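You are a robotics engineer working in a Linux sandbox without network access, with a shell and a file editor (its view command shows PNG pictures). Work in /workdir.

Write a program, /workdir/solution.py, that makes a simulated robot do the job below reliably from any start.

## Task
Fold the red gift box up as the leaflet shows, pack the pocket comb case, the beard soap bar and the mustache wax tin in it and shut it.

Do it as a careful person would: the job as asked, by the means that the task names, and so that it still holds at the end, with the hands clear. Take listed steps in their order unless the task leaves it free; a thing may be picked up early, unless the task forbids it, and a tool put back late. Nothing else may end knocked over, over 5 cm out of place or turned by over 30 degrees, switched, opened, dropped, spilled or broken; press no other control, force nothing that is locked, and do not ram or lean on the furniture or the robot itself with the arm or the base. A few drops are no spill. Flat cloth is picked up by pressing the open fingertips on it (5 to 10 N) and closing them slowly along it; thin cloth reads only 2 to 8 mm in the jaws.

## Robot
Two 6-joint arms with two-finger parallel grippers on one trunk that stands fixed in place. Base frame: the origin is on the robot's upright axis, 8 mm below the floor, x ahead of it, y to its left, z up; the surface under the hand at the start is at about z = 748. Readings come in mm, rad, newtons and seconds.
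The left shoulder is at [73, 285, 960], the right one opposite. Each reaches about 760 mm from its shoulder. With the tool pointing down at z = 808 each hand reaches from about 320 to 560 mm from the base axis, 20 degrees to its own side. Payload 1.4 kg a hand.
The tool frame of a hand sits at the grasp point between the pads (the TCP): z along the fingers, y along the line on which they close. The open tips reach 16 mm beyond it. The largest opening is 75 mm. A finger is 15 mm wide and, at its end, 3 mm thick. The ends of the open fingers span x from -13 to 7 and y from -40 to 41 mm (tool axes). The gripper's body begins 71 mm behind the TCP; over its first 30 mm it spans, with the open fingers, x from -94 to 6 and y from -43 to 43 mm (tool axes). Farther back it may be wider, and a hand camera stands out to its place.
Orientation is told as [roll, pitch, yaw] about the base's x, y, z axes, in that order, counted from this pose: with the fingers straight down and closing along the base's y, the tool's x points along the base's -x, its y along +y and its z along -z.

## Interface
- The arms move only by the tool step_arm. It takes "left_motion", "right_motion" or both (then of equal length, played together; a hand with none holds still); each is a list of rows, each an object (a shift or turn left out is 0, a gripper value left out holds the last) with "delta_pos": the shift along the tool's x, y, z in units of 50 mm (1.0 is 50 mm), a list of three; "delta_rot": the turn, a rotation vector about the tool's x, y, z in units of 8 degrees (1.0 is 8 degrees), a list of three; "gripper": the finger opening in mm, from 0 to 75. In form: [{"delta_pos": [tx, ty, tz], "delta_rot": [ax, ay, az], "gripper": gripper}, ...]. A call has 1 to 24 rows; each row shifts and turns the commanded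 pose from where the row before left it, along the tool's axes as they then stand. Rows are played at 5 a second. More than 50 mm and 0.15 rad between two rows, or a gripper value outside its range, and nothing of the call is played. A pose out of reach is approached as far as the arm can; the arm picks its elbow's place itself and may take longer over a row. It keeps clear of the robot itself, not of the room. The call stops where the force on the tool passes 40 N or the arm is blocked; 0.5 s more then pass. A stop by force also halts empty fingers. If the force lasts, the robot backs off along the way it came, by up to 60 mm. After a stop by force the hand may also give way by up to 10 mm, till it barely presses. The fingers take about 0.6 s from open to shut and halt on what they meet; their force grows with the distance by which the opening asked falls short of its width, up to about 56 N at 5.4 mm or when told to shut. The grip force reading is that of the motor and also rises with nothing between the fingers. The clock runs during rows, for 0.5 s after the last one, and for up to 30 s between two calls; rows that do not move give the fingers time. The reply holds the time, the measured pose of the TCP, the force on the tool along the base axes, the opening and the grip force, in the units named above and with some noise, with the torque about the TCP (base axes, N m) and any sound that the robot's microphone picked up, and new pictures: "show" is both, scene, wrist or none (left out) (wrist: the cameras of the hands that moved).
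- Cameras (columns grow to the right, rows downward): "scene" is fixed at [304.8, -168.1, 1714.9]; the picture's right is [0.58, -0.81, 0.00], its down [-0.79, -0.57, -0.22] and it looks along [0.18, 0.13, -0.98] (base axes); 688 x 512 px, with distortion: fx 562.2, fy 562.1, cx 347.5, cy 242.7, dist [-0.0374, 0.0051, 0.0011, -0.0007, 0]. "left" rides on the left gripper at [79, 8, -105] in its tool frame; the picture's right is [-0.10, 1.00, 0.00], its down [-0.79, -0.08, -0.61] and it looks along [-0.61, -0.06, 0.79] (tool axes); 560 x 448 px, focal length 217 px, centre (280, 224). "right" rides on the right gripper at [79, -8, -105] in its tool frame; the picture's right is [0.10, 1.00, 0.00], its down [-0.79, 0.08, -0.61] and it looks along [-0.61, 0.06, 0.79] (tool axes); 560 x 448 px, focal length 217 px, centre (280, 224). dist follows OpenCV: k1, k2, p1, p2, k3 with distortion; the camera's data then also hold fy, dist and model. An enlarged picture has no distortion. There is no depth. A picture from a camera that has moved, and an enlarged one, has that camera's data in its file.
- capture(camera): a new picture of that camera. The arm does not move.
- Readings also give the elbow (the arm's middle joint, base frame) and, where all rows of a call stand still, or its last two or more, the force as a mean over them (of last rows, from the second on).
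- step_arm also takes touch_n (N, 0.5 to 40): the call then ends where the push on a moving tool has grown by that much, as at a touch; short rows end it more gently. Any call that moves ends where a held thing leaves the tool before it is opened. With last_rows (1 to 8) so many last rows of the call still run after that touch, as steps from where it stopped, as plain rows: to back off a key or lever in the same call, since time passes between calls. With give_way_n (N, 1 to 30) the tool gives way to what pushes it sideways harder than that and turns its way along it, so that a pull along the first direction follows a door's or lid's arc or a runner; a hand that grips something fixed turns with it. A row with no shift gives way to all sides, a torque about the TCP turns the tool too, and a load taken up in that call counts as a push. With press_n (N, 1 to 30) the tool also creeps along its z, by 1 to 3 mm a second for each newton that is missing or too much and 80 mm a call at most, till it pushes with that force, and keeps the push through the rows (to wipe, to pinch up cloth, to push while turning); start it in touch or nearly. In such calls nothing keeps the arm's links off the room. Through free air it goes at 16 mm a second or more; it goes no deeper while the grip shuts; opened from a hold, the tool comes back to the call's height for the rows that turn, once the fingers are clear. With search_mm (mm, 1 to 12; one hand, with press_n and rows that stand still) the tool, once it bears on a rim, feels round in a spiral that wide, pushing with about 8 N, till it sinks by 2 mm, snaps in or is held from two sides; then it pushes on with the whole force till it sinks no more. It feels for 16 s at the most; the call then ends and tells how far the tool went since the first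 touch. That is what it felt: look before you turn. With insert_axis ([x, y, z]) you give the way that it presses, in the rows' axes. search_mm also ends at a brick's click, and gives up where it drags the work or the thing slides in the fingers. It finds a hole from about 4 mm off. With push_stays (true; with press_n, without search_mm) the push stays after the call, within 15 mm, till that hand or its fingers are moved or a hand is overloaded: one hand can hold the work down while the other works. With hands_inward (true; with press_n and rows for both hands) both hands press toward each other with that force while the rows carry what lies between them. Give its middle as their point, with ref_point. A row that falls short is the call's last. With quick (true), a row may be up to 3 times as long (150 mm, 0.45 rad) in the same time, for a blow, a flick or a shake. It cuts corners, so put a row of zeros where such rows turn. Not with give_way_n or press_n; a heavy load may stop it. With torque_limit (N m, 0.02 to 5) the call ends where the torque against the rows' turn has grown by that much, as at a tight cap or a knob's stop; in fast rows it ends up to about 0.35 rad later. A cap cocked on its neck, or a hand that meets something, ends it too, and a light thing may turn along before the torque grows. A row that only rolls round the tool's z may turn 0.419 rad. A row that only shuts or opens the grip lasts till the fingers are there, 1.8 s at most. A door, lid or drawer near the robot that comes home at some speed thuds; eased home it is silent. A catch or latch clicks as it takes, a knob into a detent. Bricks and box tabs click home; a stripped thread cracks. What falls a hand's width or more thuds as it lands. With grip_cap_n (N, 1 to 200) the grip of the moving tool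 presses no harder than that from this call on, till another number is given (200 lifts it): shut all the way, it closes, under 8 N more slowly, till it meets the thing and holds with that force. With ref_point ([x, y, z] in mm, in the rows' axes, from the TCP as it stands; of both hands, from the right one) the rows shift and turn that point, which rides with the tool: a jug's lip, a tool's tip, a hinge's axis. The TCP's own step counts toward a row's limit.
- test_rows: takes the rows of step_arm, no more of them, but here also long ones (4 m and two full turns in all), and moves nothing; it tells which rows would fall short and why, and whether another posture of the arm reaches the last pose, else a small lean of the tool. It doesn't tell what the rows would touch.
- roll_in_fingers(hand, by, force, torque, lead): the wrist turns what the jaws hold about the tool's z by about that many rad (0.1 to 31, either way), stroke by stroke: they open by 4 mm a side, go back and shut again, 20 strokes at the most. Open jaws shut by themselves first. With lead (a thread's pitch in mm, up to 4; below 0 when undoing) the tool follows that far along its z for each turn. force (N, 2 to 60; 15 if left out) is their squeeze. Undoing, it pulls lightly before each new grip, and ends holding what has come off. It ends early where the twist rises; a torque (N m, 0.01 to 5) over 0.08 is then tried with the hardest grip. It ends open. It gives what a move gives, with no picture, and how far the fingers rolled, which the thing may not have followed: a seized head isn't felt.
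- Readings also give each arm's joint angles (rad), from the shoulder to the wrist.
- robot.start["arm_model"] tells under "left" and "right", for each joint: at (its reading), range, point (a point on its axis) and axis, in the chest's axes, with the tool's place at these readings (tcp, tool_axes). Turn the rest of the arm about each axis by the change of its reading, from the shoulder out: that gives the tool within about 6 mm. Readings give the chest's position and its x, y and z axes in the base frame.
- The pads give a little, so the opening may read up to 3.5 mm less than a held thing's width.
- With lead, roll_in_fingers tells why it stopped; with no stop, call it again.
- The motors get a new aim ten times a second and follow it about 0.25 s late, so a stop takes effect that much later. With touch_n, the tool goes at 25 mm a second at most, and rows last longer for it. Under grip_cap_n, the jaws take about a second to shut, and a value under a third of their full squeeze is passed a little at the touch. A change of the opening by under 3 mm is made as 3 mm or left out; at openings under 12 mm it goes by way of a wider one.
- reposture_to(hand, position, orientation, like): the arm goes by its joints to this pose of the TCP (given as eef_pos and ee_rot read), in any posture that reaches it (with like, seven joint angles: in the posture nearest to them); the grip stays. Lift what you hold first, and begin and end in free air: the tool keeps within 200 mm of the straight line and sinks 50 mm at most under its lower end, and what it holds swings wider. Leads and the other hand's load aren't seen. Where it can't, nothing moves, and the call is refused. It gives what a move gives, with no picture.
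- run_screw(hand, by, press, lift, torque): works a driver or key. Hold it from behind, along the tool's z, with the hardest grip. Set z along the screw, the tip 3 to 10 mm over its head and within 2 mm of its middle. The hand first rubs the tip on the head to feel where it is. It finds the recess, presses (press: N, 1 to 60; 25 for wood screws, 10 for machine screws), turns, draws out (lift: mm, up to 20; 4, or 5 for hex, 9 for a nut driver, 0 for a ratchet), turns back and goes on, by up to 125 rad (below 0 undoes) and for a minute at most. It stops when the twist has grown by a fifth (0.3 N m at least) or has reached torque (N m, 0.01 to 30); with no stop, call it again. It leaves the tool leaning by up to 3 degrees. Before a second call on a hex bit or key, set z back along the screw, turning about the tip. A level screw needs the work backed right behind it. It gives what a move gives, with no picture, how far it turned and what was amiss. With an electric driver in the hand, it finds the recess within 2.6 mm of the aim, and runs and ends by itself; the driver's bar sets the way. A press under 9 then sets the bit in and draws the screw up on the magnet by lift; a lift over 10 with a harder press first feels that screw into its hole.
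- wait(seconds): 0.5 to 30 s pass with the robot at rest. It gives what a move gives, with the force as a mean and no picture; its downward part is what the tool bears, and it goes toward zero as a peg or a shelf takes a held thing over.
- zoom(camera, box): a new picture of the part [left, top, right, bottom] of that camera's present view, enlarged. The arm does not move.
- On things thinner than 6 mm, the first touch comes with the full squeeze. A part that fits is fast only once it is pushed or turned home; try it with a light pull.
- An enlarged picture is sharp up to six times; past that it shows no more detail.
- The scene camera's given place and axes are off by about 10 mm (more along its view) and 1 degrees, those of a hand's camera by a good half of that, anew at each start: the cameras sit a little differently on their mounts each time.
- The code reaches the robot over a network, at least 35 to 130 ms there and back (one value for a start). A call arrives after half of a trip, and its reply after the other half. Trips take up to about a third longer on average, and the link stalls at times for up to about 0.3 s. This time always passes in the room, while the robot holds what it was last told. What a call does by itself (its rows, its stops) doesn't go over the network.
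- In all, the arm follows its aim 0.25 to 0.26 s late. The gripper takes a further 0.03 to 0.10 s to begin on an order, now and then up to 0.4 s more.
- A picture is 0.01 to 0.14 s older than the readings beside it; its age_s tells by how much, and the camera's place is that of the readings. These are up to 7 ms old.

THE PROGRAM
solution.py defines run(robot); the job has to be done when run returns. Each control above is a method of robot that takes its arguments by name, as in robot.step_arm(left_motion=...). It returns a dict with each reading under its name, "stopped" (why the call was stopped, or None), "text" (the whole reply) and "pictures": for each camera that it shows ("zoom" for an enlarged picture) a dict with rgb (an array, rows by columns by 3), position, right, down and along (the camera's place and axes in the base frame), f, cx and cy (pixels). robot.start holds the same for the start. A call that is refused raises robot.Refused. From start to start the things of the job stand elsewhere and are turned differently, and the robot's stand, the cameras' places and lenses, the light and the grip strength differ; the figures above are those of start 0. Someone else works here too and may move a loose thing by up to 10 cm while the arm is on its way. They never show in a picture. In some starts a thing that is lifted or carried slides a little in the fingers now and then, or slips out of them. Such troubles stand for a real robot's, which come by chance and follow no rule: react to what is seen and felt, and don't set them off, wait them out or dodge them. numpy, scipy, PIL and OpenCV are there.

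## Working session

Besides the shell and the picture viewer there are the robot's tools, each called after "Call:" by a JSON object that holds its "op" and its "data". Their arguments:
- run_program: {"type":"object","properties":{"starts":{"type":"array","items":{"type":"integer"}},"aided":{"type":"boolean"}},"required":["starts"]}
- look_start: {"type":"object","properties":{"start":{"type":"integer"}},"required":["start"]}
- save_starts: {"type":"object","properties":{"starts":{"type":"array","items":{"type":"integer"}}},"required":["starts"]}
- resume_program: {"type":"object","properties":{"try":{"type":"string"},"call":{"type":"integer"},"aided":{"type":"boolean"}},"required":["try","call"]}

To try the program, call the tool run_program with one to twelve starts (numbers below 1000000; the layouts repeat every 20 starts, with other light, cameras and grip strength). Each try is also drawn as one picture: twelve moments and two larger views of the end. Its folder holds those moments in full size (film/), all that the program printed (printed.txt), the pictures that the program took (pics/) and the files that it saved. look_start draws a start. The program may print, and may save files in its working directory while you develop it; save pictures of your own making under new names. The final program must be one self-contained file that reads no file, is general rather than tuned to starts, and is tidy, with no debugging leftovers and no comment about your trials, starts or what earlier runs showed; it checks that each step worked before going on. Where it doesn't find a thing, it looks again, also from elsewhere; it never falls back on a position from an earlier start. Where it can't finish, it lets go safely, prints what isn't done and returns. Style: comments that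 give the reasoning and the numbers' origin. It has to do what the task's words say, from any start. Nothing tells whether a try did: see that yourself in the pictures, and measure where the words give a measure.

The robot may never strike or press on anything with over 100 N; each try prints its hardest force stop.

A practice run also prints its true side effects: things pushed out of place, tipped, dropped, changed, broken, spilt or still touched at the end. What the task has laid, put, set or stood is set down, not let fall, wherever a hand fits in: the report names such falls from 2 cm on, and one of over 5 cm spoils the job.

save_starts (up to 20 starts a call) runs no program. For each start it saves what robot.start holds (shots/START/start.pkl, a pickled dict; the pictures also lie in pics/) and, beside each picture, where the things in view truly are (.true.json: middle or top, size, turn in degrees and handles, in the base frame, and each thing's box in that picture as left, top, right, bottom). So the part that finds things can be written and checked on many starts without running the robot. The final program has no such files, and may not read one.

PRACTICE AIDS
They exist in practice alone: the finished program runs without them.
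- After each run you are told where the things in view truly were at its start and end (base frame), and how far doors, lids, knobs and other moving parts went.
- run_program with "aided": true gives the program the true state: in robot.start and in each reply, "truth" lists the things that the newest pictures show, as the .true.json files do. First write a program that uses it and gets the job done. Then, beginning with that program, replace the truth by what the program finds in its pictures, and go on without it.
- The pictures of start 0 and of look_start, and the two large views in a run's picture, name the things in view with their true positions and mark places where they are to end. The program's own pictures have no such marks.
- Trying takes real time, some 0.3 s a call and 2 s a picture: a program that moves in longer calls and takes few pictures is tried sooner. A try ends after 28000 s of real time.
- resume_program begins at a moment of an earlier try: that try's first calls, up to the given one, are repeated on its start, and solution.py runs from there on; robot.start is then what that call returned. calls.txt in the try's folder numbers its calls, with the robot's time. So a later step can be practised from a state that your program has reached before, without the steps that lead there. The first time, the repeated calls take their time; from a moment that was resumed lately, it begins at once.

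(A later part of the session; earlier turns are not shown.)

```bash
cd /workdir/src && cat p7_pack.py p4b_measure.py p4c_things.py
```

```text
# ---------------------------------------------------------------------------- carrying

def hand_corners(jaws):
    """The corners of a hand, from its fingertips: fingers, body, camera and wrist."""
    return np.array([(x, side * y, z) for side in (-1, 1) for x, y, z in (
        (7, jaws / 2 + 3, 0), (-90, jaws / 2 + 29, -73), (7, jaws / 2 + 29, -73), (-93, 43, -108),
        (102, 21, -115), (102, 21, -143), (-84, 40, -200))])


class Packer(Folder):
    """Sliding the blank about, and picking up and setting down the three things."""

    def edges(self):
        """Points along the edges of all panels as they are folded now, in the box frame."""
        return Measurement.place(sheet_poses(self.folds), EDGE_SHEET, EDGE)

    def course(self, goal, most_travel=np.inf, most_turn=180):
        """Poses of the box on its way toward the goal; it gives way to the leaflet."""
        pivot = np.array([0, 49., 0])       # the middle of the smallest circle round the blank
        turn = np.clip(yaw_of(inv(self.box) @ goal), -most_turn, most_turn)
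        start = apply(self.box, pivot)
        travel = apply(goal, pivot) - start
        travel = unit(travel) * min(norm(travel), most_travel)
        course, edges = [self.box], self.edges()
        for part in np.linspace(0, 1, 7)[1:]:
            T = level(*(start + part * travel), yaw_of(self.box) + part * turn) @ shift(*-pivot)
            while leaflet_room(self.leaflet, apply(T, edges)) < 6:
                T = shift(-2, 0, 0) @ T
            course.append(T)
        return course

    def drag(self, goal):
        """One stroke of sliding and turning the box toward the goal, with both hands pressing on it."""
        course, plans = self.course(goal, 140, 40), {}
        if self.folding:
            for hand in HANDS:
                self.hold_any_side(hand)
                plans[hand] = [self.own(hand, self.world(hand, self.here(hand), T).pose) for T in course]
        else:
            spots = np.array([(u, v, 4) for u in range(-190, 191, 10) for v in range(-100, 270, 10)
                              if within(OUTLINE, (u, v)) > 16 and (v < 110 or abs(u) < 50)])
            tracks = np.stack([apply(T, spots) for T in course], 1)
            overhang = [min(within(self.table, point) for point in track[::3]) < 12 for track in tracks]
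            middle = apply(course[3], (0, 49, 0))
            for hand, side in zip(HANDS, (1, -1)):
                handy = (np.clip(middle[0], 340, 400), middle[1] + 160 * side, middle[2])
                track = tracks[np.where(overhang, np.inf, (norm(tracks - handy, axis=2) ** 2).sum(1)).argmin()]
                R = self.world(hand, aim((0, 0, 0), facing(340, 20, 350)), level(0, 0, 0, -90)).pose[:3, :3]
                plans[hand] = [self.own(hand, pose(R, point), 0) for point in track]
            self.swing({hand: beside(plans[hand][0], z=45) for hand in HANDS})
            self.go('left', beside(plans['left'][0], z=6), other=[beside(plans['right'][0], z=6)], step=12, exact=True)
        self.go('left', *self.rubbing(plans['left'], 8, .5), other=self.rubbing(plans['right'], 8, .5), step=40)
        self.box = course[-1]
        self.go('left', beside(self.here('left'), z=25), other=[beside(self.here('right'), z=25)], step=10)

    @staticmethod
    def rubbing(track, force, friction):
        """Press down, follow the track in short rows while leaning against the table's friction, and let up."""
        down = np.array([0., 0, -force])
        aims = [track[0]._replace(force=down)] * 2
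        for a, b in zip(track, track[1:]):
            pull = friction * force * unit((b.pose - a.pose)[:3, 3])
            aims += [Aim(between(a.pose, b.pose, part), down + pull, None) for part in (1 / 3, 2 / 3, 1)]
        return aims + [aims[-1]] * 2 + [track[-1]._replace(force=down), track[-1]]

    def comfort(self, hand, T, jaws=70):
        """Degrees left to the nearest joint limit at T and above it; below 0 where the hand cannot go."""
        arm, joints, edges = self.arms[hand], [], self.edges()
        card, faces = apply(self.box, edges[edges[:, 2] > 12]), ConvexHull(hand_corners(jaws)).equations
        for place in T, shift(0, 0, 70) @ T:
            corners = apply(place, hand_corners(jaws))
            near_trunk = (corners[:, 0] < 182) & (corners[:, 2] < 885)
            in_card = (apply(inv(place), card) @ faces[:, :3].T + faces[:, 3] < 3).all(1)
            beyond_table = np.abs(corners[:, 1]) > 590      # there may be a wall
            if near_trunk.any() or in_card.any() or beyond_table.any() or leaflet_room(self.leaflet, corners) < 15:
                return -1
            try:
                joints.append(arm.solve(place))
            except Trouble:
                return -1
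        if np.abs(joints[0] - joints[1]).max() > .6:        # the wrist would have to flip over on the way
            return -1
        return np.degrees(np.abs(np.array(joints)[..., None] - arm.chain.limits).min())

    def plan_grip(self, name, place):
        """The fingertips' pose in the thing's frame, or None.  The jaws close across its width, and the
        hand leans toward its camera by an angle that will also suit inside the box."""
        thing, options = THINGS[name], []
        for turn in range(0, 360, 30 if thing.round else 180):
            for rank, lean in enumerate(thing.leans):
                grip = pose(facing(turn, lean), (0, 0, 4 + 6 * cos_sin(lean)[1]))
                margin = self.comfort(thing.hand, place @ grip)
                if margin > 5:
                    options.append((min(margin, 20) - 4 * rank, grip))
        return max(options, key=lambda option: option[0])[1] if options else None

    def shut(self, hand, force):
        """Close the jaws gently, for as long as they still move."""
        arm = self.arms[hand]
        for _ in range(6):
            width = arm.width
            self.play({hand: [arm.goal._replace(jaws=0)] * 4}, grip_cap_n=force)
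            if width - arm.width < 1:
                return

    def pick(self, name):
        """Grip a thing.  Gives its pose and the pose of the fingertips in its frame."""
        thing = THINGS[name]
        hand, place = thing.hand, self.places[name]
        for _ in range(4):
            grip = self.plan_grip(name, place)
            if grip is None:
                self.fetch(name, place)
                raise Trouble(f'the {name} had to be drawn within reach')
            over = self.own(hand, place @ grip, min(75, thing.size[1] + 26))
            self.swing({hand: beside(over, z=70)}, grip_cap_n=200)
            self.go(hand, beside(over, z=32), exact=True)
            before, place = place, fit_thing(self.hand_view(hand, place[:3, 3], 130), name, place)
            if place is None:
                raise Trouble(f'the {name} is no longer where it was')
            if alike(before, place, 12, .2):
                break
            self.go(hand, beside(over, z=70))       # it has been moved meanwhile
        else:
            raise Trouble(f'the {name} does not stay put')
        at = self.own(hand, place @ grip)
        self.go(hand, beside(at, z=22), beside(at, z=8), step=8, exact=True)
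        self.go(hand, at, step=2)
        self.shut(hand, 12)
        self.check_grip(name)
        self.carrying = True
        return place, grip

    def check_grip(self, name):
        if abs(self.arms[THINGS[name].hand].width - THINGS[name].size[1]) > 5:
            raise Trouble(f'the {name} is not in the jaws')

    def let_go(self, name, target, spare):
        """Lower the held thing the last bit, and open the jaws once it rests."""
        hand = THINGS[name].hand
        self.check_grip(name)
        self.go(hand, *[target._replace(force=np.array([0., 0, -2]))] * 2, step=2)
        self.carrying = False
        self.go(hand, *[target._replace(jaws=self.arms[hand].width + spare)] * 4, grip_cap_n=200)
        self.go(hand, beside(target, z=28), step=10)

    def fetch(self, name, place):
        """Slide a thing that cannot be gripped where it lies toward an easier place, under a fingertip."""
        hand, top = THINGS[name].hand, apply(place, (0, 0, THINGS[name].size[2] + 1))
        side = 1 if hand == 'left' else -1
        end = top + 90 * unit((400, side * 380, top[2]) - top)
        postures = [facing(camera, lean, toward) for camera in range(0, 360, 30)
                    for lean, toward in ((0, 0), (20, 180), (35, 180), (20, 90 * side))]
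        R = max(postures, key=lambda R: min(20, *(self.comfort(hand, pose(R, point), 0) for point in (top, end))))
        track = [self.own(hand, pose(R, point), 0) for point in np.linspace(top, end, 5)]
        self.swing({hand: beside(track[0], z=60)})
        self.go(hand, beside(track[0], z=6), step=12, exact=True)
        self.go(hand, *self.rubbing(track, 4, .4), beside(track[-1], z=50))

    def in_the_way(self, name, place):
        """Whether a thing lies on the blank, or where the blank and the hands will sweep the table."""
        outline = apply(place, thing_outline(name))
        return np.abs(outline[:, 1]).min() < 305 or any(
            within(OUTLINE, point) > -25 for T in self.course(level(335, 0, self.box[2, 3], -90))
            for point in apply(inv(T), outline))

    def put_aside(self, name):
        """Set a thing down on bare table at its hand's side, carrying it no higher than it must go."""
        hand, side = THINGS[name].hand, 1 if THINGS[name].hand == 'left' else -1
        others = np.vstack([apply(self.places[n], thing_outline(n)) for n in THINGS if n != name])
        place, grip = self.pick(name)
        options = [level(x, side * y, self.box[2, 3], yaw_of(place) + turn) for x in range(300, 530, 20)
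                   for y in range(340, 500, 20) for turn in range(-90, 91, 30)]
        options.sort(key=lambda T: norm(T[:2, 3] - (420, side * 340)) + .5 * apart(T, place)[0] + 10 * apart(T, place)[1])
        for goal in options:
            outline = apply(goal, thing_outline(name))
            if (norm(outline[:, None] - others, axis=2).min() > 40
                    and not self.in_the_way(name, shift(0, -12 * side, 0) @ goal)
                    and min(within(self.table, point) for point in outline) > 10
                    and self.comfort(hand, goal @ grip) > 8):
                break
        else:
            self.let_go(name, self.own(hand, place @ grip), 15)
            raise Trouble(f'there is no room for the {name}')
        target = self.own(hand, goal @ grip)
        self.go(hand, beside(self.here(hand), z=36), beside(target, z=36), step=15)
        self.go(hand, beside(target, z=10), step=10, exact=True)
        self.let_go(name, target, 15)
        self.go(hand, beside(target, z=70))

    def pack(self, name):
        """Set a thing down in the box, tilted toward the robot so that the hand clears the open lid."""
        thing = THINGS[name]
        hand, (_, grip) = thing.hand, self.pick(name)
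        grip = pose(rz(-yaw_of(grip))) @ grip       # the thing is the same either way round
        target = Aim(thing.berth @ grip, np.zeros(3), None)
        self.go(hand, beside(self.here(hand), z=60), step=15)
        self.swing({hand: beside(target, 190, -40, 78)})
        self.go(hand, beside(target, 0, -30, 78), beside(target, 0, -4, 70), exact=True)
        self.held_view(name)
        self.go(hand, beside(target, z=12), step=10, exact=True)
        self.let_go(name, target, 8)
        if name == 'comb case':
            # The hand does not fit beside the front wall, so the comb is shoved there from the middle.
            def finger(v, z):
                return aim((7, v, z), rx(np.interp(v, (0, 35), (12, 22))) @ facing(0, 15), jaws=0)

            self.go(hand, *[finger(20, 32)] * 4, finger(35, 30), finger(35, 10), step=8, exact=True)
            self.go(hand, finger(2, 10), finger(7, 10), finger(8, 40), step=5)
        self.go(hand, self.here(hand)._replace(jaws=0), beside(target, 0, -4, 70), beside(target, 0, -30, 78))


# ---------------------------------------------------------------------------- measuring the folds

def chart_blank():
    """A map of the blank's panels (1 mm cells, u and v + 300), and points along the edges of each:
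    their place, outward normal and panel, and the panel beyond if the edge is a crease."""
    chart, edges = np.full((600, 600), -1, np.int32), []
    for kind, part in enumerate(PANELS.values()):
        cv2.fillPoly(chart, [np.int32(np.add(part.outline, 300))], kind)
    for index, (side, name) in enumerate(SHEETS):
        outline = PANELS[name].outline
        for point, normal in zip(*rim_points(np.array(outline + outline[:1]), 7)):
            beyond = apply(MIRROR[side], point + 2 * normal)
            joined = [i for i, (its_side, other) in enumerate(SHEETS)
                      if (name == PANELS[other].parent or other == PANELS[name].parent)
                      and within(PANELS[other].outline, apply(MIRROR[its_side], beyond)) > 0]
            edges.append((point, normal, index, joined[0] if joined else -1))
    return chart, *map(np.array, zip(*edges))


CHART, EDGE, EDGE_NORMAL, EDGE_SHEET, EDGE_BEYOND = chart_blank()
KINDS = np.array([list(PANELS).index(name) for _, name in SHEETS])


class Measurement:
    """Fits the model of the box to several views, the scene camera's first.  A state is the box's shift
    and turn, the fold angles, and a shift in pixels for each further view, whose pose is less sure."""

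    def __init__(self, views, box):
        self.views, self.box = views, box
        # Table, shadow and the card's own tan cut edges are all much less red than its faces.
        self.redness = [np.maximum(view.rgb[..., 0] - 1.4 * view.rgb[..., 1], 0) for view in views]
        self.votes = []
        for view in views:
            red, green, _ = np.moveaxis(view.rgb[::2, ::2], -1, 0)
            self.votes.append(np.interp(red / (green + 2), (1.5, 2.3), (-1, .6)) * np.interp(red, (35, 70), (0, 1)))

    def frame(self, state):
        return self.box @ level(*state[:2], 0, state[2])

    def poses(self, state):
        return self.frame(state) @ sheet_poses(dict(zip(CREASES, state[3:])))

    def project(self, number, state, points):
        return self.views[number].project(points) + (state[len(state) - 2 * number:][:2] if number else 0)

    @staticmethod
    def place(poses, sheets, points):
        return np.einsum('nij,nj->ni', poses[sheets, :3, :3], points) + poses[sheets, :3, 3]

    def contours(self, number, state, poses):
        """The points at which the red of a face should end in that view: their panel, place on it,
        pixel and outward normal."""
        to_sheets = inv(poses)[:, :3]
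        eye = to_sheets @ self.views[number].T[:, 3]
        inside = eye[:, 2] > 1      # which face of each panel is turned to the camera
        ends = (EDGE_BEYOND < 0) | (inside[EDGE_BEYOND] & ~inside[EDGE_SHEET])
        sheets, normals = EDGE_SHEET[ends], EDGE_NORMAL[ends]
        local = EDGE[ends] + np.outer(inside[sheets], (0, 0, 2))
        points = self.place(poses, sheets, local)
        # Follow each point's line of sight to the plane of every panel.
        start = to_sheets[:, :, :3] @ points.T + to_sheets[:, :, 3:]
        ray = (eye[:, :, None] - start) / norm(points - self.views[number].T[:3, 3], axis=1)
        way = (1 - start[:, 2]) / (ray[:, 2] + 1e-9)
        u, v = np.int32(np.clip(start[:, :2] + way[:, None] * ray[:, :2], -300, 299) + 300).swapaxes(0, 1)
        hidden = (way > 3) & (CHART[v, u] == KINDS[:, None]) & (np.arange(len(SHEETS))[:, None] != sheets)
        pixels, along, out = (self.project(number, state, self.place(poses, sheets, local + offset))
                              for offset in (0, normals @ rz(90).T, normals))
        along, out = along - pixels, out - pixels
        shown = (~hidden.any(0) & (norm(along, axis=1) > .3)
                 & (pixels > 8).all(1) & (pixels < np.subtract(self.redness[number].shape[::-1], 8)).all(1))
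        across = unit(along[:, ::-1] * (1, -1))
        across *= np.sign((across * out).sum(1))[:, None]
        return sheets[shown], local[shown], pixels[shown], across[shown]

    def falls(self, number, pixels, normals, reach, spacing):
        """How sharply the red falls off near each pixel (0 to 1), and how far along its normal."""
        steps, span = np.arange(-reach - 2, reach + 2.01, spacing), int(2 / spacing)
        spots = np.float32(pixels[:, None] + normals[:, None] * steps[None, :, None])
        red = cv2.remap(self.redness[number], spots[..., 0], spots[..., 1], cv2.INTER_LINEAR)
        before, after = red[:, :-2 * span], red[:, 2 * span:]
        fall = (before - after) / (before + 20) / (1 + (steps[span:-span] / reach) ** 2)
        around = fall.argmax(1)[:, None] + np.arange(2 * span + 1)
        slope = np.minimum(np.diff(np.take_along_axis(red, around, 1)), 0) ** 2 + 1e-9
        return fall.max(1), (slope * (steps[around[:, 1:]] - spacing / 2)).sum(1) / slope.sum(1)

    def score(self, state):
        """Red under the model's outline and edges along its contours speak for a state."""
        poses, total = self.poses(state), 0
        corners, ends = np.vstack(list(map(apply, poses, CORNERS))), np.cumsum(list(map(len, CORNERS)))
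        for number, votes in enumerate(self.votes):
            mask = np.zeros(votes.shape, np.uint8)
            for outline in np.split(np.int32(np.clip(self.project(number, state, corners), -2000, 2000) * 4), ends[:-1]):
                cv2.fillPoly(mask, [outline], 1, shift=3)
            total += votes[mask > 0].sum() / 30
            _, _, pixels, normals = self.contours(number, state, poses)
            if len(pixels):
                total += (np.minimum(2.5 * self.falls(number, pixels, normals, 4, 1)[0], 1) - .3).sum()
        return total

    def climb(self, state, axes, steps):
        """Walk uphill along those axes of the state, in ever shorter steps."""
        best = self.score(state)
        for step in steps:
            for axis in axes:
                for sign in 1, -1:
                    while (score := self.score(trial := state + sign * step * axis)) > best:
                        best, state = score, trial
        return state

    def refine(self, state, reach):
        """Least squares between the contours and the edges near them.  Also gives the share of them that fit."""
        poses, matches, count = self.poses(state), [], 0
        for number in range(len(self.views)):
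            sheets, local, pixels, normals = self.contours(number, state, poses)
            count += len(pixels)
            if len(pixels):
                fall, offset = self.falls(number, pixels, normals, reach, .5)
                seen, good = pixels + normals * offset[:, None], fall > .2
                matches.append((number, sheets[good], local[good], seen[good], normals[good] / (2 if number else 1)))

        def misfit(trial):
            poses = self.poses(trial)
            return np.concatenate([((self.project(number, trial, self.place(poses, sheets, local)) - seen) * normals).sum(1)
                                   for number, sheets, local, seen, normals in matches] + [(trial - state) / 6])

        trial = state
        J = np.column_stack([misfit(state + step) - misfit(state - step) for step in np.eye(len(state)) / 2])
        for _ in range(4):
            miss = misfit(trial)
            trust = 1 / (1 + (4 * miss / reach) ** 2)
            trust[-len(state):] = 1
            trial = trial - np.linalg.solve(J.T * trust @ J, J.T @ (trust * miss))
        return trial, (np.abs(miss[:-len(state)]) < 1.2).sum() / max(count, 1)

    def fit(self, folds, expected):
        """The box's pose, its fold angles and the share of its contours that fit.  The search sets out both
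        from the last known angles and from the expected ones, and tries each of those creases all round."""
        starts = [np.r_[0, 0, 0, [angles[key] for key in CREASES], np.zeros(2 * len(self.views) - 2)]
                  for angles in ([folds, {**folds, **expected}] if expected else [folds])]
        axes = np.eye(len(starts[0]))
        moves = [axes[0], axes[1], axes[2] / 2]
        bends = [axes[3 + CREASES.index(key)] for key in expected]
        walls = [axes[3 + CREASES.index(key)] / lever for key, lever in (('back', 3), ('lid', 2), ('front', 1))]
        state = max((self.climb(start, moves + walls + bends, (12, 6, 3)) for start in starts), key=self.score)
        for axis in bends:
            state = max([state] + [state + axis * (angle - state @ axis) for angle in range(-20, 131, 5)], key=self.score)
        state = self.climb(state, moves + walls + list(axes[3:]), (3,))
        for reach in 6, 4, 3:
            state, share = self.refine(state, reach)
        return self.frame(state), dict(zip(CREASES, state[3:])), share


# ---------------------------------------------------------------------------- finding the things

def white_of(view):
    """The colour of the bare table in a view, which differs from camera to camera."""
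    rgb = view.rgb[::4, ::4].reshape(-1, 3)
    grey = rgb[(rgb.max(1) < 1.5 * rgb.min(1)) & (rgb[:, 1] > 75)]
    return np.median(grey, 0) if len(grey) > 100 else np.array([160., 150, 135])


def has_colour(colour, rgb):
    """Where a picture, divided by the table's colour, is tan, green or black."""
    red, green, blue = np.moveaxis(rgb + .03, -1, 0)
    if colour == 'tan':
        return (green > 1.22 * blue) & (red > 1.08 * green) & (red < 1.7 * green) & (green > .25)
    if colour == 'green':
        return (green > 1.2 * red) & (green > 1.12 * blue)
    return (green < .5) & (red < .5) & (red < 1.55 * green) & (green < 1.25 * red) & (green > .04)


def spot_thing(view, name, z):
    """The few most likely poses of a thing on the level z: patches of its colour, shape and size."""
    thing, xs, ys = THINGS[name], np.arange(60, 810, 3.), np.arange(-690, 690, 3.)
    coloured = np.uint8(has_colour(thing.colour, view.plan(xs, ys, z + .7 * thing.size[2]) / white_of(view)))
    coloured = np.float32(cv2.morphologyEx(coloured, cv2.MORPH_CLOSE, np.ones((3, 3))))
    matches = []
    for yaw in range(0, 1 if thing.round else 180, 10):
        shape = np.zeros((49, 49), 'f')
        cv2.fillPoly(shape, [np.int32(np.round((thing_outline(name) @ rz(yaw).T)[:, :2] / 3 + 24))], 1)
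        margin = cv2.dilate(shape, np.ones((9, 9))) - cv2.dilate(shape, np.ones((3, 3)))
        matches.append(cv2.matchTemplate(coloured, shape / shape.sum() - margin / margin.sum(), cv2.TM_CCORR))
    match, guesses = np.max(matches, 0), []
    while match.max() > .45 and len(guesses) < 3:
        i, j = cv2.minMaxLoc(match)[3]
        guesses.append(level(xs[i + 24], ys[j + 24], z, 10 * np.argmax([m[j, i] for m in matches])))
        cv2.circle(match, (i, j), 15, 0, -1)
    return guesses


def fit_thing(view, name, guess):
    """The pose near a guess in which the thing's top has its colour and its silhouette covers most of that
    colour, or None if it is not there.  Its sides may be too dark to tell."""
    thing, foot = THINGS[name], thing_outline(name)
    top = foot + (0, 0, thing.size[2])
    whole, rgb = np.vstack([foot, top]), view.rgb / white_of(view)
    brush = np.ones((int(7 * view.focal / apart(view.T, guess)[0]) | 1,) * 2)       # 7 mm, to paint out the print
    coloured = cv2.morphologyEx(np.uint8(has_colour(thing.colour, rgb)), cv2.MORPH_CLOSE, brush) > 0
    # Its golden print tells the tin from a deep shadow or a part of the robot.
    gold = has_colour('tan', rgb) & coloured & (thing.colour == 'black')

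    def cover(T, points):
        hull = cv2.convexHull(np.int32(np.clip(view.project(apply(T, points)), -2000, 2000) * 8))
        return cv2.fillConvexPoly(np.zeros(gold.shape, np.uint8), hull, 1, shift=3) > 0

    def score(T):
        face = cover(T, top)
        return coloured[cover(T, whole)].sum() - 2 * (~coloured[face]).sum() + 4 * gold[face].sum()

    place = guess
    for step in 4, 2, 1, .4:
        moves = [level(*(sign * step * axis)) for axis in np.eye(4)[[0, 1] if thing.round else [0, 1, 3]] for sign in (1, -1)]
        while score(trial := max((place @ move for move in moves), key=score)) > score(place):
            place = trial
    face, inside = cover(place, top), cover(place, whole)
    around = (cv2.dilate(np.uint8(inside), brush, iterations=3) > 0) & ~inside
    if not face.any() or not around.any() or coloured[face].mean() < .75 or coloured[around].mean() > .45:
        return None
    return place if thing.colour != 'black' or gold[face].mean() > .015 else None
```

```bash
cd /workdir/src && cat dev.py ed.py sim.py lv.py tm.py dry.py; ls /workdir/runs | tail -12; nproc
```

```text
# ======================= development layer (never part of the final file) =======================
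import pickle,builtins,sys,time,traceback
np.set_printoptions(suppress=True,precision=1,linewidth=200)
def print(*a):
    for f in ('o.txt','trace.txt'): builtins.print(*a,file=open(f,'a'))
def trace(*a): builtins.print(*a,file=open('trace.txt','a'))
GEO=pickle.load(open('/workdir/dev/truthgeo.pkl','rb'))[0]
FULL={'comb case':'pocket comb case','soap bar':'beard soap bar','wax tin':'mustache wax tin'}
def short(k): return ''.join({'left':'L','right':'R','front':'f','back':'b','lid':'l','tuck':'tk','front_ear':'fe','back_ear':'be','outer':'o','top':'t','inner':'i','wing':'w'}[w] for w in k.split())
def tkey(n): return n.replace('lid wing','wing').replace('wall top','top').replace(' wall','').replace(' ear','_ear').replace(' flap','')
def tfolds(s):
    T={tkey(n[13:]):t for n,t in s.truth.items() if 'now' in t}; A={n:t['now'] for n,t in T.items()}
    def tilt(n):
        a=s.box[:3,:3].T@T[n]['axis']*(1 if 'left' in n else -1); return np.degrees(np.arctan2(a[2],a[1]))
    for n in T:
        if 'back_ear' in n: A.setdefault('back',tilt(n))
        if 'front_ear' in n: A.setdefault('front',-tilt(n))
    for n in T:
        if 'wing' in n: A.setdefault('lid',(tilt(n)+90)%360-90-A.get('back',91 if s.folds['back']>60 else s.folds['back']))
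    return A
def tbox(s):
    X=[];Y=[];yaw=None
    for n,t in s.truth.items():
        if n=='red gift box': X.append([0,0]);Y.append(t['centre'][:2]); yaw=t['yaw']; s.__dict__.setdefault('tz',t['foot_top_z'][0])
        if n[13:] in ('front wall','back wall','left outer wall','right outer wall'): X.append(GEO[n[13:]+':pivot']);Y.append(t['pivot'][:2])
    if yaw is None: return None
    X=np.array(X);Y=np.array(Y);a=X-X.mean(0);b=Y-Y.mean(0); c,n=cos_sin(yaw)
    R=rz(np.degrees(np.arctan2((a[:,0]*b[:,1]-a[:,1]*b[:,0]).sum()+3000*n,(a*b).sum()+3000*c)))
    return s.G@pose(R,np.r_[Y.mean(0)-R[:2,:2]@X.mean(0),s.tz])
def titem(s,n):
    t=s.truth.get(FULL[n]); return None if t is None else s.G@level(*t['centre'][:2],t['foot_top_z'][0],t['yaw'])
def rel(A,B): D=inv(A)@B; return np.r_[D[:2,3],yaw_of(D)]
class Dev(Job):
    G=np.eye(4); calls=0; truth={}; shown={}; nview=0; tag=''; CHEAT=()
    def call(s,control,**a):
        r=Job.call(s,control,**a); s.calls+=1; s.reply={k:v for k,v in r.items() if k!='pictures'}
        new={t['name']:t for t in r.get('truth',[])}; s.truth={**s.truth,**new} if control=='zoom' else new
        for l in r['text'].split('\n'):
            if l.startswith(('stopped','heard')) or 'out of reach' in l: (trace if 'held thing' in l and not s.carrying else print)('  !!',s.calls,where(),l[:170].replace('; the commanded pose is now the measured one',''))
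        return r
    def state(s,hands):
        B=tbox(s); A=tfolds(s); ch={k:v for k,v in A.items() if abs(v-s.shown.get(k,0))>1.5}; s.shown={**s.shown,**ch}
        trace(s.calls,where(),*['%s%s g%.0f F%s'%(h[0].upper(),s.own(h,s.arms[h].tip()).pose[:3,3],s.arms[h].width,np.int32(np.round((inv(s.box@MIRROR[h]))[:3,:3]@s.reply.get(h+'_wrist_force',(0,0,0))))) for h in hands],
            '' if B is None or np.abs(rel(s.box,B)).max()<1.5 else 'box%s'%rel(s.box,B),*['%s=%.0f'%(short(k),v) for k,v in sorted(ch.items())],
            *['%s%s t%s'%(n[:4],np.int32(np.round(apply(inv(s.arms[THINGS[n].hand].tip())@s.G,s.truth[FULL[n]]['centre']))),s.truth[FULL[n]].get('tilt')) for n in THINGS if s.carrying and FULL[n] in s.truth and norm(titem(s,n)[:3,3]-s.arms[THINGS[n].hand].tip()[:3,3])<40])
    SLOW=()
    def go(s,hand,*a,**k):
        if where() in s.SLOW:
            for x in a: Job.go(s,hand,x,**k); s.hand_view(OTHER[hand],s.arms[hand].tip()[:3,3],90); s.hand_view(hand,s.arms[hand].tip()[:3,3],70); s.state([hand])
            raise Failure('slow')
        Job.go(s,hand,*a,**k); s.state([hand]+[OTHER[hand]]*bool(k.get('other')))
    def wait(s,t): Job.wait(s,t); s.state([])
    def log(s,cam,v):
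        pic=s.lastpic; pickle.dump(dict(call=s.calls,cam=cam,by=where(),pic={**pic,'rgb':cv2.imencode('.jpg',pic['rgb'],[1,96,cv2.IMWRITE_JPEG_SAMPLING_FACTOR,cv2.IMWRITE_JPEG_SAMPLING_FACTOR_444])[1]},T=v.T,box=s.box,G=s.G,truth=s.truth,tips={h:a.tip() for h,a in s.arms.items()},widths={h:a.width for h,a in s.arms.items()}),open('views.pkl','ab')); return v
    def scene_view(s,*a): return s.log('scene',Job.scene_view(s,*a))
    def hand_view(s,h,*a): return s.log(h,Job.hand_view(s,h,*a))
    def calibrate(s):
        Job.calibrate(s); B=tbox(s)
        if B is not None: s.G=s.box@inv(B)
        print('cal',s.calls,'box',s.box[:3,3],'%.0f'%yaw_of(s.box),'gauge',None if B is None else (s.box-B)[:3,3],'leaflet',None if s.leaflet is None else rel(np.eye(4),s.leaflet))
    def inspect(s,creases):
        B0,F0=s.box,dict(s.folds); o=''; s.truth={}
        try: Job.inspect(s,creases)
        finally:
            B=tbox(s); A=tfolds(s)
            if B is not None: o='err%s'%rel(B,s.box) if np.abs(rel(B,s.box)).max()>2 else ''
            pickle.dump(dict(call=s.calls,creases=creases,box0=B0,folds0=F0,box=s.box,folds=dict(s.folds),tbox=B,tfolds=A,tag=s.tag,latched=dict(s.latched)),open('insp.pkl','ab'))
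            print(s.calls,s.tag,*['mv%s'%np.int32(rel(B0,s.box))]*int(np.abs(rel(B0,s.box)).max()>3),*[o]*bool(o),*['sh%.2f'%s.share]*int(s.share<.72),*['%s=%.0f%s'%(short(k),v,'(%.0f)'%A[k] if abs(A.get(k,v)-v)>4 else '') for k,v in sorted(s.folds.items()) if k in creases or (abs(v-F0[k])>6 or abs(A.get(k,v)-v)>8) and k[-3:] not in('top','ner')])
    def find(s,n):
        T=Job.find(s,n); A=titem(s,n); trace('find',n,rel(np.eye(4),T))
        if A is not None and norm((T-A)[:2,3])>5: print('  find err',n,(T-A)[:2,3])
        if s.folds['back']>60 and abs(rel(s.box,T)[0])<100: print('  in',n[:4],np.int32(rel(s.box,T)))
        return T
    def held_view(s,n): s.hand_view(THINGS[n].hand,s.arms[THINGS[n].hand].tip()[:3,3],90)
    def save(s,name):
        d={k:v for k,v in s.__dict__.items() if k not in('robot','views','lastpic')}; d['arms']={h:{**a.__dict__,'goal':tuple(a.goal),'chain':a.chain.__dict__} for h,a in s.arms.items()}; d['way_out']={}
        pickle.dump(d,open(name+'.pkl','wb')); print('--',name,s.calls)
def where():
    f=sys._getframe(1)
    while f and (f.f_code.co_name in ('call','play','go','wait','state','swing','settle','log','scene_view','hand_view','<listcomp>','<lambda>','enter','leave')): f=f.f_back
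    return '%s:%d'%(f.f_code.co_name,f.f_lineno-f.f_code.co_firstlineno) if f else '?'
_vi=View.__init__
def _v(s,p,T): Dev.lastpic=p; _vi(s,p,T)
View.__init__=_v
def _tagged(n):
    f=getattr(Job,n)
    def g(s,*a,**k): s.tag=n+''.join(' '+x[0] for x in a if isinstance(x,str)); return f(s,*a,**k)
    setattr(Dev,n,g)
for _n in 'drag put_aside pack pop_wing raise_back pop_front stand_back flatten_wing stand_front fold_back_ear fold_front_ear pop_side raise_side crease_ridge roll_side fold_wing fold_tuck lower_lid tuck_in press_lid'.split(): _tagged(_n)
def load(robot,f):
    s=Dev.__new__(Dev); s.__dict__=pickle.load(open(f,'rb')); s.robot=robot
    for h,d in list(s.arms.items()):
        a=Arm.__new__(Arm); a.__dict__=d; c=Chain.__new__(Chain); c.__dict__=d['chain']; a.chain=c; a.goal=Waypoint(*a.goal); s.arms[h]=a
    return s
RESUME=UNTIL=None
def run(robot):
    steps=Job.STEPS; t0=time.time()
    if RESUME: s=load(robot,'/workdir/runs/%s/%s.pkl'%RESUME); steps=steps[steps.index(RESUME[1])+1:]
    else: s=Dev(robot)
    try:
        for step in steps:
            getattr(s,step)(); s.save(step)
            if step==UNTIL: break
        else: print('DONE')
    except (Trouble,Failure) as e: print('FAILED',s.calls,repr(e),[f'{f.name}:{f.lineno}' for f in traceback.extract_tb(e.__traceback__)][1:])
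    except Exception: print('CRASH',traceback.format_exc())
    print('real %.0f s'%(time.time()-t0))
def sub(f,a,b):
    s=open(f).read(); assert a in s,(f,a); open(f,'w').write(s.replace(a,b))
def cut(f,a,b,new):
    s=open(f).read(); i=s.index(a); j=s.index(b,i) if b else len(s); open(f,'w').write(s[:i]+new+s[j:])
# whole job in an ideal world, for every layout: reach, logic and clearances.  python3 sim.py "range(20)" [seed] [last step]
import dry; from dry import *
import json,pickle,traceback
cv2.setNumThreads(1); np.set_printoptions(suppress=True,precision=0)
FULL={'comb case':'pocket comb case','soap bar':'beard soap bar','wax tin':'mustache wax tin'}
class S(Job):
    def play(s,paths,**o):
        n=max(map(len,paths.values())); w=s.tag+'/'+dry.where().split('<')[0]
        def rec(k,v,lim):
            if v<lim and v<s.m.get((k,s.tag),(999,))[0]: s.m[k,s.tag]=(round(v),w)
        for k in range(n):
            for h,p in paths.items():
                a=s.arms[h]
                if p: a.goal=p[min(k,len(p)-1)]; a.q=a.goal.q; a.width=max(a.goal.jaws,s.grab)
            if k%4==2 or k==n-1:
                pp={h:D.parts(s,h) for h in HANDS}
                if apart(s.arms['left'].tip(),s.arms['right'].tip())[0]<300: rec('gap',viz.mind(pp['left'],pp['right'])[0],8)
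                for h in paths:
                    P=np.vstack(pp[h][:-2]); rec('body',np.hypot(np.maximum(P[:,0]-130,0),np.maximum(P[:,2]-830,0))[np.abs(P[:,1])<330].min(initial=99)-42,4)
                    rec('low',min(Q[:,2].min() for Q in pp[h][2:4]+pp[h][6:])-s.box[2,3],10); rec('leaf',leaflet_room(s.leaflet,P[P[:,2]<s.box[2,3]+265]) if (P[:,2]<s.box[2,3]+265).any() else 99,6); rec('wall',600-np.abs(np.vstack(pp[h])[:,1]).max(),0)
                    for nm,T in s.true.items():
                        if nm!=s.arg and not (s.folding and abs(T[1,3])<100): rec(nm[:4],norm(np.maximum(np.abs(apply(inv(T),P))-np.array(THINGS[nm].size)*(.5,.5,1),0),axis=1).min(),6)
    def settle(s,h): pass
    def wait(s,t): pass
    def held_view(s,n): pass
    def hand_view(s,*a): return s
    def find(s,n): s.tag='find'; s.park(); return s.true[n]
    def pick(s,n): r=Job.pick(s,n); s.grip=r[1]; return r
    def let_go(s,n,t,sp): s.true[n]=s.world(THINGS[n].hand,t).pose@inv(s.grip); Job.let_go(s,n,t,sp); s.grab=0
    def fetch(s,n,p):
        h=THINGS[n].hand; Job.fetch(s,n,p); s.true[n]=level(*s.arms[h].tip()[:2,3],p[2,3],yaw_of(p)); s.log.append('fetch')
    def inspect(s,ex):
        s.folds.update(ex); s.box=s.box@level(*s.rng.normal(0,2.5,2),0,s.rng.normal(0,1)) if s.folding or s.tag=='drag' else s.box
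        if leaflet_room(s.leaflet,apply(s.box,s.edges()))<-3: s.log.append('CARD-LEAF')
def tagged(n):
    f=getattr(Job,n)
    def g(s,a):
        s.tag=n; s.arg=a if isinstance(a,str) else ''
        if n in('drag','put_aside'): s.log.append(n[0].upper()+s.arg[:1])
        try: return f(s,a)
        except Trouble as t:
            if 'drawn' not in str(t): s.log.append('[%s %s]'%(' '.join('%s:%s'%(f.name,f.line[:28]) for f in traceback.extract_tb(t.__traceback__)[1:2]),str(t)[4:]))
            raise
    setattr(S,n,g)
for n in 'drag put_aside pack pop_wing raise_back pop_front stand_back flatten_wing stand_front fold_back_ear fold_front_ear pop_side raise_side crease_ridge roll_side fold_wing fold_tuck lower_lid tuck_in press_lid'.split(): tagged(n)
_r=S.roll_side
def roll(s,h): _r(s,h); s.clicks+=2
S.roll_side=roll; dry.print=lambda *a:None
LEAF={0:(704,-79,-99),2:(640,-86,-91),3:(582,74,-88),7:(662,85,-96),11:(581,-163,-98),1:(640,-25,-88),4:(625,105,-86),5:(590,0,-92),6:(625,40,-88),8:(670,-165,-98),9:(665,45,-95),10:(670,155,-101),12:(645,-120,-87),13:(595,-50,-104),14:(595,-70,-100),15:(640,80,-80),16:(715,-40,-90),17:(690,-80,-87),18:(670,-40,-86),19:(680,-150,-88)}
def one(i,seed,last):
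    T={t['name']:t for f in glob.glob(f'/workdir/shots/{i}/pics/*.true.json') for t in json.load(open(f))['things']}; P=lambda t:level(*t['centre'][:2],t['foot_top_z'][0],t['yaw'])
    class R: start=pickle.load(open(f'/workdir/shots/{i}/start.pkl','rb'))
    s=S(R); s.rng=np.random.default_rng(i+100*seed); s.box=P(T['red gift box']); s.true={n:P(T[FULL[n]]) for n in THINGS}; s.m={}; s.log=[]; s.grab=0; s.arg=s.tag=''
    if seed:
        n=list(THINGS)[s.rng.integers(3)]; s.true[n]=shift(*s.rng.uniform(-60,60,2),0)@s.true[n]
    for a in s.arms.values(): a.offsets=np.radians(s.rng.normal(0,1,6)*[.5,.5,.5,2.2,2.2,2.2])
    s.leaflet=level(*LEAF[i][:2],s.box[2,3],LEAF[i][2]); e={16:280,0:258,8:250,9:240,18:235,19:245}.get(i,170); s.table=np.array([(e,-520),(700,-520),(700,520),(e,520)])
    try:
        for step in Job.STEPS[1:]:
            getattr(s,step)(); s.log.append('.')
            if step==last: break
    except (Trouble,Failure) as t: s.log.append('FAIL %s %s'%(t,[f.name for f in traceback.extract_tb(t.__traceback__)[1:4]]))
    L=[x for k,x in enumerate(s.log) if len(x)<8 or x[:25] not in [y[:25] for y in s.log[:k]]]
    return f'{i} {s.lead[0]} '+''.join(L)+' '+' '.join('%s%d@%s'%(k[0],*v) for k,v in s.m.items())
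if __name__=='__main__':
    import multiprocessing as mp
    a=sys.argv+['0','']
    with mp.Pool(2) as p: print(*p.starmap(one,[(i,int(a[2]),a[3]) for i in eval(a[1])],1),sep='\n')
# offline access to logged views
import pickle,cv2,sys,glob,os,numpy as np
exec(''.join(open(f).read() for f in sorted(glob.glob('/workdir/src/p[0-9]*.py'))))
np.set_printoptions(suppress=True,precision=1,linewidth=200)
def stream(p):
    if not os.path.exists(p): return []
    f=open(p,'rb');D=[]
    while True:
        try: D.append(pickle.load(f))
        except EOFError: return D
def views(run): return stream(f'/workdir/runs/{run}/views.pkl')
def rgb(c): return cv2.imdecode(c['pic']['rgb'],1)
def view(c): return View({**c['pic'],'rgb':rgb(c)},c['T'])
def insp(run):
    V=views(run); I=stream(f'/workdir/runs/{run}/insp.pkl')
    for i in I: i['views']=[v for v in V if v['call']<=i['call'] and v['by'].startswith(('inspect','survey'))][-3:]; i['run']=run
    return I
def sheet(ims,c,w=None,name='a'):
    if w: ims=[cv2.resize(np.uint8(i),(w,int(w*.78)),interpolation=cv2.INTER_AREA) for i in ims]
    while len(ims)%c: ims.append(ims[0]*0)
    cv2.imwrite(f'/workdir/v/{name}.png',np.vstack([np.hstack(ims[i:i+c]) for i in range(0,len(ims),c)])[...,::-1])
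# offline test of the measurement: python3 tm.py run[,run] [indices to draw]
from lv import *
import time,multiprocessing as mp
cv2.setNumThreads(1)
def short(k): return ''.join({'left':'L','right':'R','front':'f','back':'b','lid':'l','tuck':'tk','front_ear':'fe','back_ear':'be','outer':'o','top':'t','inner':'i','wing':'w'}[w] for w in k.split())
def draw(M,V,B,F):
    M=Measurement(M.views,B); st=np.r_[0,0,0,[F[k] for k in CREASES],0,0,0,0]; o=[]
    for n,v in enumerate(V):
        im=rgb(v)
        for p in M.contours(n,st,M.poses(st))[2]: cv2.circle(im,tuple(np.int32(p*8)),7,(0,255,255),-1,cv2.LINE_AA,3)
        o.append(im)
    return o
def one(i):
    t=time.process_time(); M=Measurement([view(v) for v in i['views']],i['box0']); ex=i['creases'] if isinstance(i['creases'],dict) else {k:i['folds0'][k] for k in i['creases']}
    B,F,sh=M.fit(i['folds0'],ex); A=i['tfolds']; D=inv(i['tbox'] if i['tbox'] is not None else i['box'])@B
    return '%s %d %s %.1fs sh%.2f err%s '%(i['run'][4:],i['call'],i['tag'],time.process_time()-t,sh,np.r_[D[:2,3],yaw_of(D)])+' '.join('%s=%.0f(%.0f)'%(short(k),v,A.get(k,np.nan)) for k,v in F.items() if k in ex or abs(v-A.get(k,i['folds'][k]))>3),draw(M,i['views'],B,F)
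if __name__=='__main__':
    I=[i for r in sys.argv[1].split(',') for i in insp(r)]
    if len(sys.argv)>2: I=[i for i in I if i['call'] in map(int,sys.argv[2:])]
    with mp.Pool(2) as p: R=p.map(one,I,1)
    for r in R: print(r[0])
    if len(sys.argv)>2: sheet([im for r in R for im in r[1]],3,620)
# offline check of each fold: reach, trunk, arm gap, card hits in transit, room needed ahead
import sys,os; sys.path.insert(0,'/workdir/dev'); import viz,fast,glob,numpy as np
exec(''.join(open(f).read() for f in sorted(glob.glob('/workdir/src/p[0-9]*.py'))))
def where():
    f=sys._getframe(2); o=[]
    while f.f_code.co_name not in('one','<module>'):
        if f.f_code.co_name not in('go','<lambda>'): o.append('%s:%d'%(f.f_code.co_name,f.f_lineno-f.f_code.co_firstlineno))
        f=f.f_back
    return '<'.join(o[:3])
class R: start=viz.ST
class D(Job):
    def parts(s,h):
        a=s.arms[h]; return viz.hand(a.tip(),a.goal.jaws,h)+viz.links(h,a.q+a.flex(a.q))
    def play(s,paths,**o):
        w=where(); n=max(map(len,paths.values())); ang={k.replace('_',' '):v for k,v in s.folds.items()}; transit=any(t in w for t in('enter','swing','withdraw','hold_'))
        def rec(k,v,*i):
            if v<s.m.get(k,(999,))[0]: s.m[k]=(round(v),w,*i)
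        for k in range(n):
            for h,p in paths.items():
                a=s.arms[h]
                if p: a.goal=p[min(k,len(p)-1)]; a.q=a.goal.q; a.width=a.goal.jaws if not s.grab else s.grab
                m=np.degrees(np.abs(a.q[:,None]-a.chain.limits).min(1)); rec('joint',m.min(),m.argmin()+1)
            if k%3==2 or k==n-1:
                pp={h:s.parts(h) for h in HANDS}; rec('gap',*viz.mind(pp['left'],pp['right']))
                for h in paths:
                    a=s.arms[h]; P=np.vstack(pp[h][:-2]); rec('body',np.hypot(np.maximum(P[:,0]-130,0),np.maximum(P[:,2]-830,0)).min()-42,h[0])
                    rec('low',min(Q[:,2].min() for Q in pp[h][2:4]+pp[h][6:])-740); Q=apply(inv(s.box),P); Q=Q[Q[:,2]<265]; i=(Q[:,1]-.55*Q[:,2]).argmax(); rec('ahead',-(Q[i,1]-.55*Q[i,2]),np.int32(Q[i]))
                    L=Q[Q[:,2]<30]
                    if len(L): rec('wide',-np.abs(L[:,0]).max())
                    if transit and a.goal.force[2]>-1 and n>1 and (k>2 or 'leave' not in w): rec('card',*fast.full(h,inv(s.box)@a.tip(),int(a.goal.jaws),ang,B=s.box,P=pp[h])[2],h[0],k,n)
    def settle(s,h): pass
    def wait(s,t): pass
    def hand_view(s,*a): return s
    def held_view(s,*a): pass
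def fit_thing(s,n,p): s.grab=THINGS[n].size[1]; return p
def seq(L):
    O=OTHER[L]; S=[('pop_wing',L,dict(wing=29)),('raise_back',L,dict(back=30)),('pop_front',L,dict(front=32)),('stand_back',L,dict(back=93,back_ear=-20)),('flatten_wing',L,dict(wing=0)),('stand_front',L,dict(front=93,front_ear=-20))]
    for h in L,O: S+=[('fold_back_ear',h,dict(back_ear=93)),('fold_front_ear',h,dict(front_ear=93))]
    for h in HANDS: S+=[('pop_side',h,dict(top=8,inner=24,back=89,front=89)),('raise_side',h,dict(outer=46,inner=33)),('crease_ridge',h,dict(top=50,inner=30)),('roll_side',h,dict(outer=90,top=90,inner=90))]
    return S+[('pack',n,{}) for n in THINGS]+[('fold_wing',h,dict(wing=92)) for h in HANDS]+[('fold_tuck',L,dict(tuck=77)),('lower_lid',L,dict(lid=50)),('tuck_in',L,dict(lid=74,tuck=101)),('press_lid',L,dict(lid=90,tuck=90))]
def one(i,x,y=0,L='right',yaw=-90):
    s=D(R); s.box=level(x,y,740,yaw); S=seq(L); s.m={}; s.grab=0; s.places={n:level(400,-400 if THINGS[n].hand=='right' else 400,740,-60) for n in THINGS}
    for n,h,d in S[:i]: s.folds.update({crease(h,k):v for k,v in d.items()})
    s.swing(dict.fromkeys(HANDS,s.LOOKOUT),level(385,y,740,-90)); s.m={}; n,h,d=S[i]
    try: getattr(s,n)(h); s.folds.update({crease(h,k):v for k,v in d.items()}); s.withdraw(); e=''
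    except Trouble as t: e=str(t)+str([f'{f.name}:{f.line[:50]}' for f in __import__('traceback').extract_tb(t.__traceback__)[1:3]])
    lim=dict(joint=5,gap=22,body=10,low=12,card=6)
    return f'{i} {n} {h[0]} x{x} ahead{-s.m.get("ahead",[0])[0]}{s.m.get("ahead",[0])[-1]} wide{-s.m.get("wide",[0])[0]} body{s.m.get("body",[0])[0]} '+' '.join(f'{k}{v}' for k,v in s.m.items() if v[0]<lim.get(k,-999)).replace('np.int64','')+' '+e
if __name__=='__main__':
    import multiprocessing as mp
    J=eval(sys.argv[1]) if len(sys.argv)>1 else [(i,330 if i<2 else 385) for i in range(len(seq('right')))]
    with mp.Pool(2) as p: print(*p.starmap(one,J,1),sep='\n')
095_start2
096_start2
096_start7
097_start0
097_start11
097_start2
097_start3
097_start7
098_start11
098_start2
098_start7
099_start7
2
```

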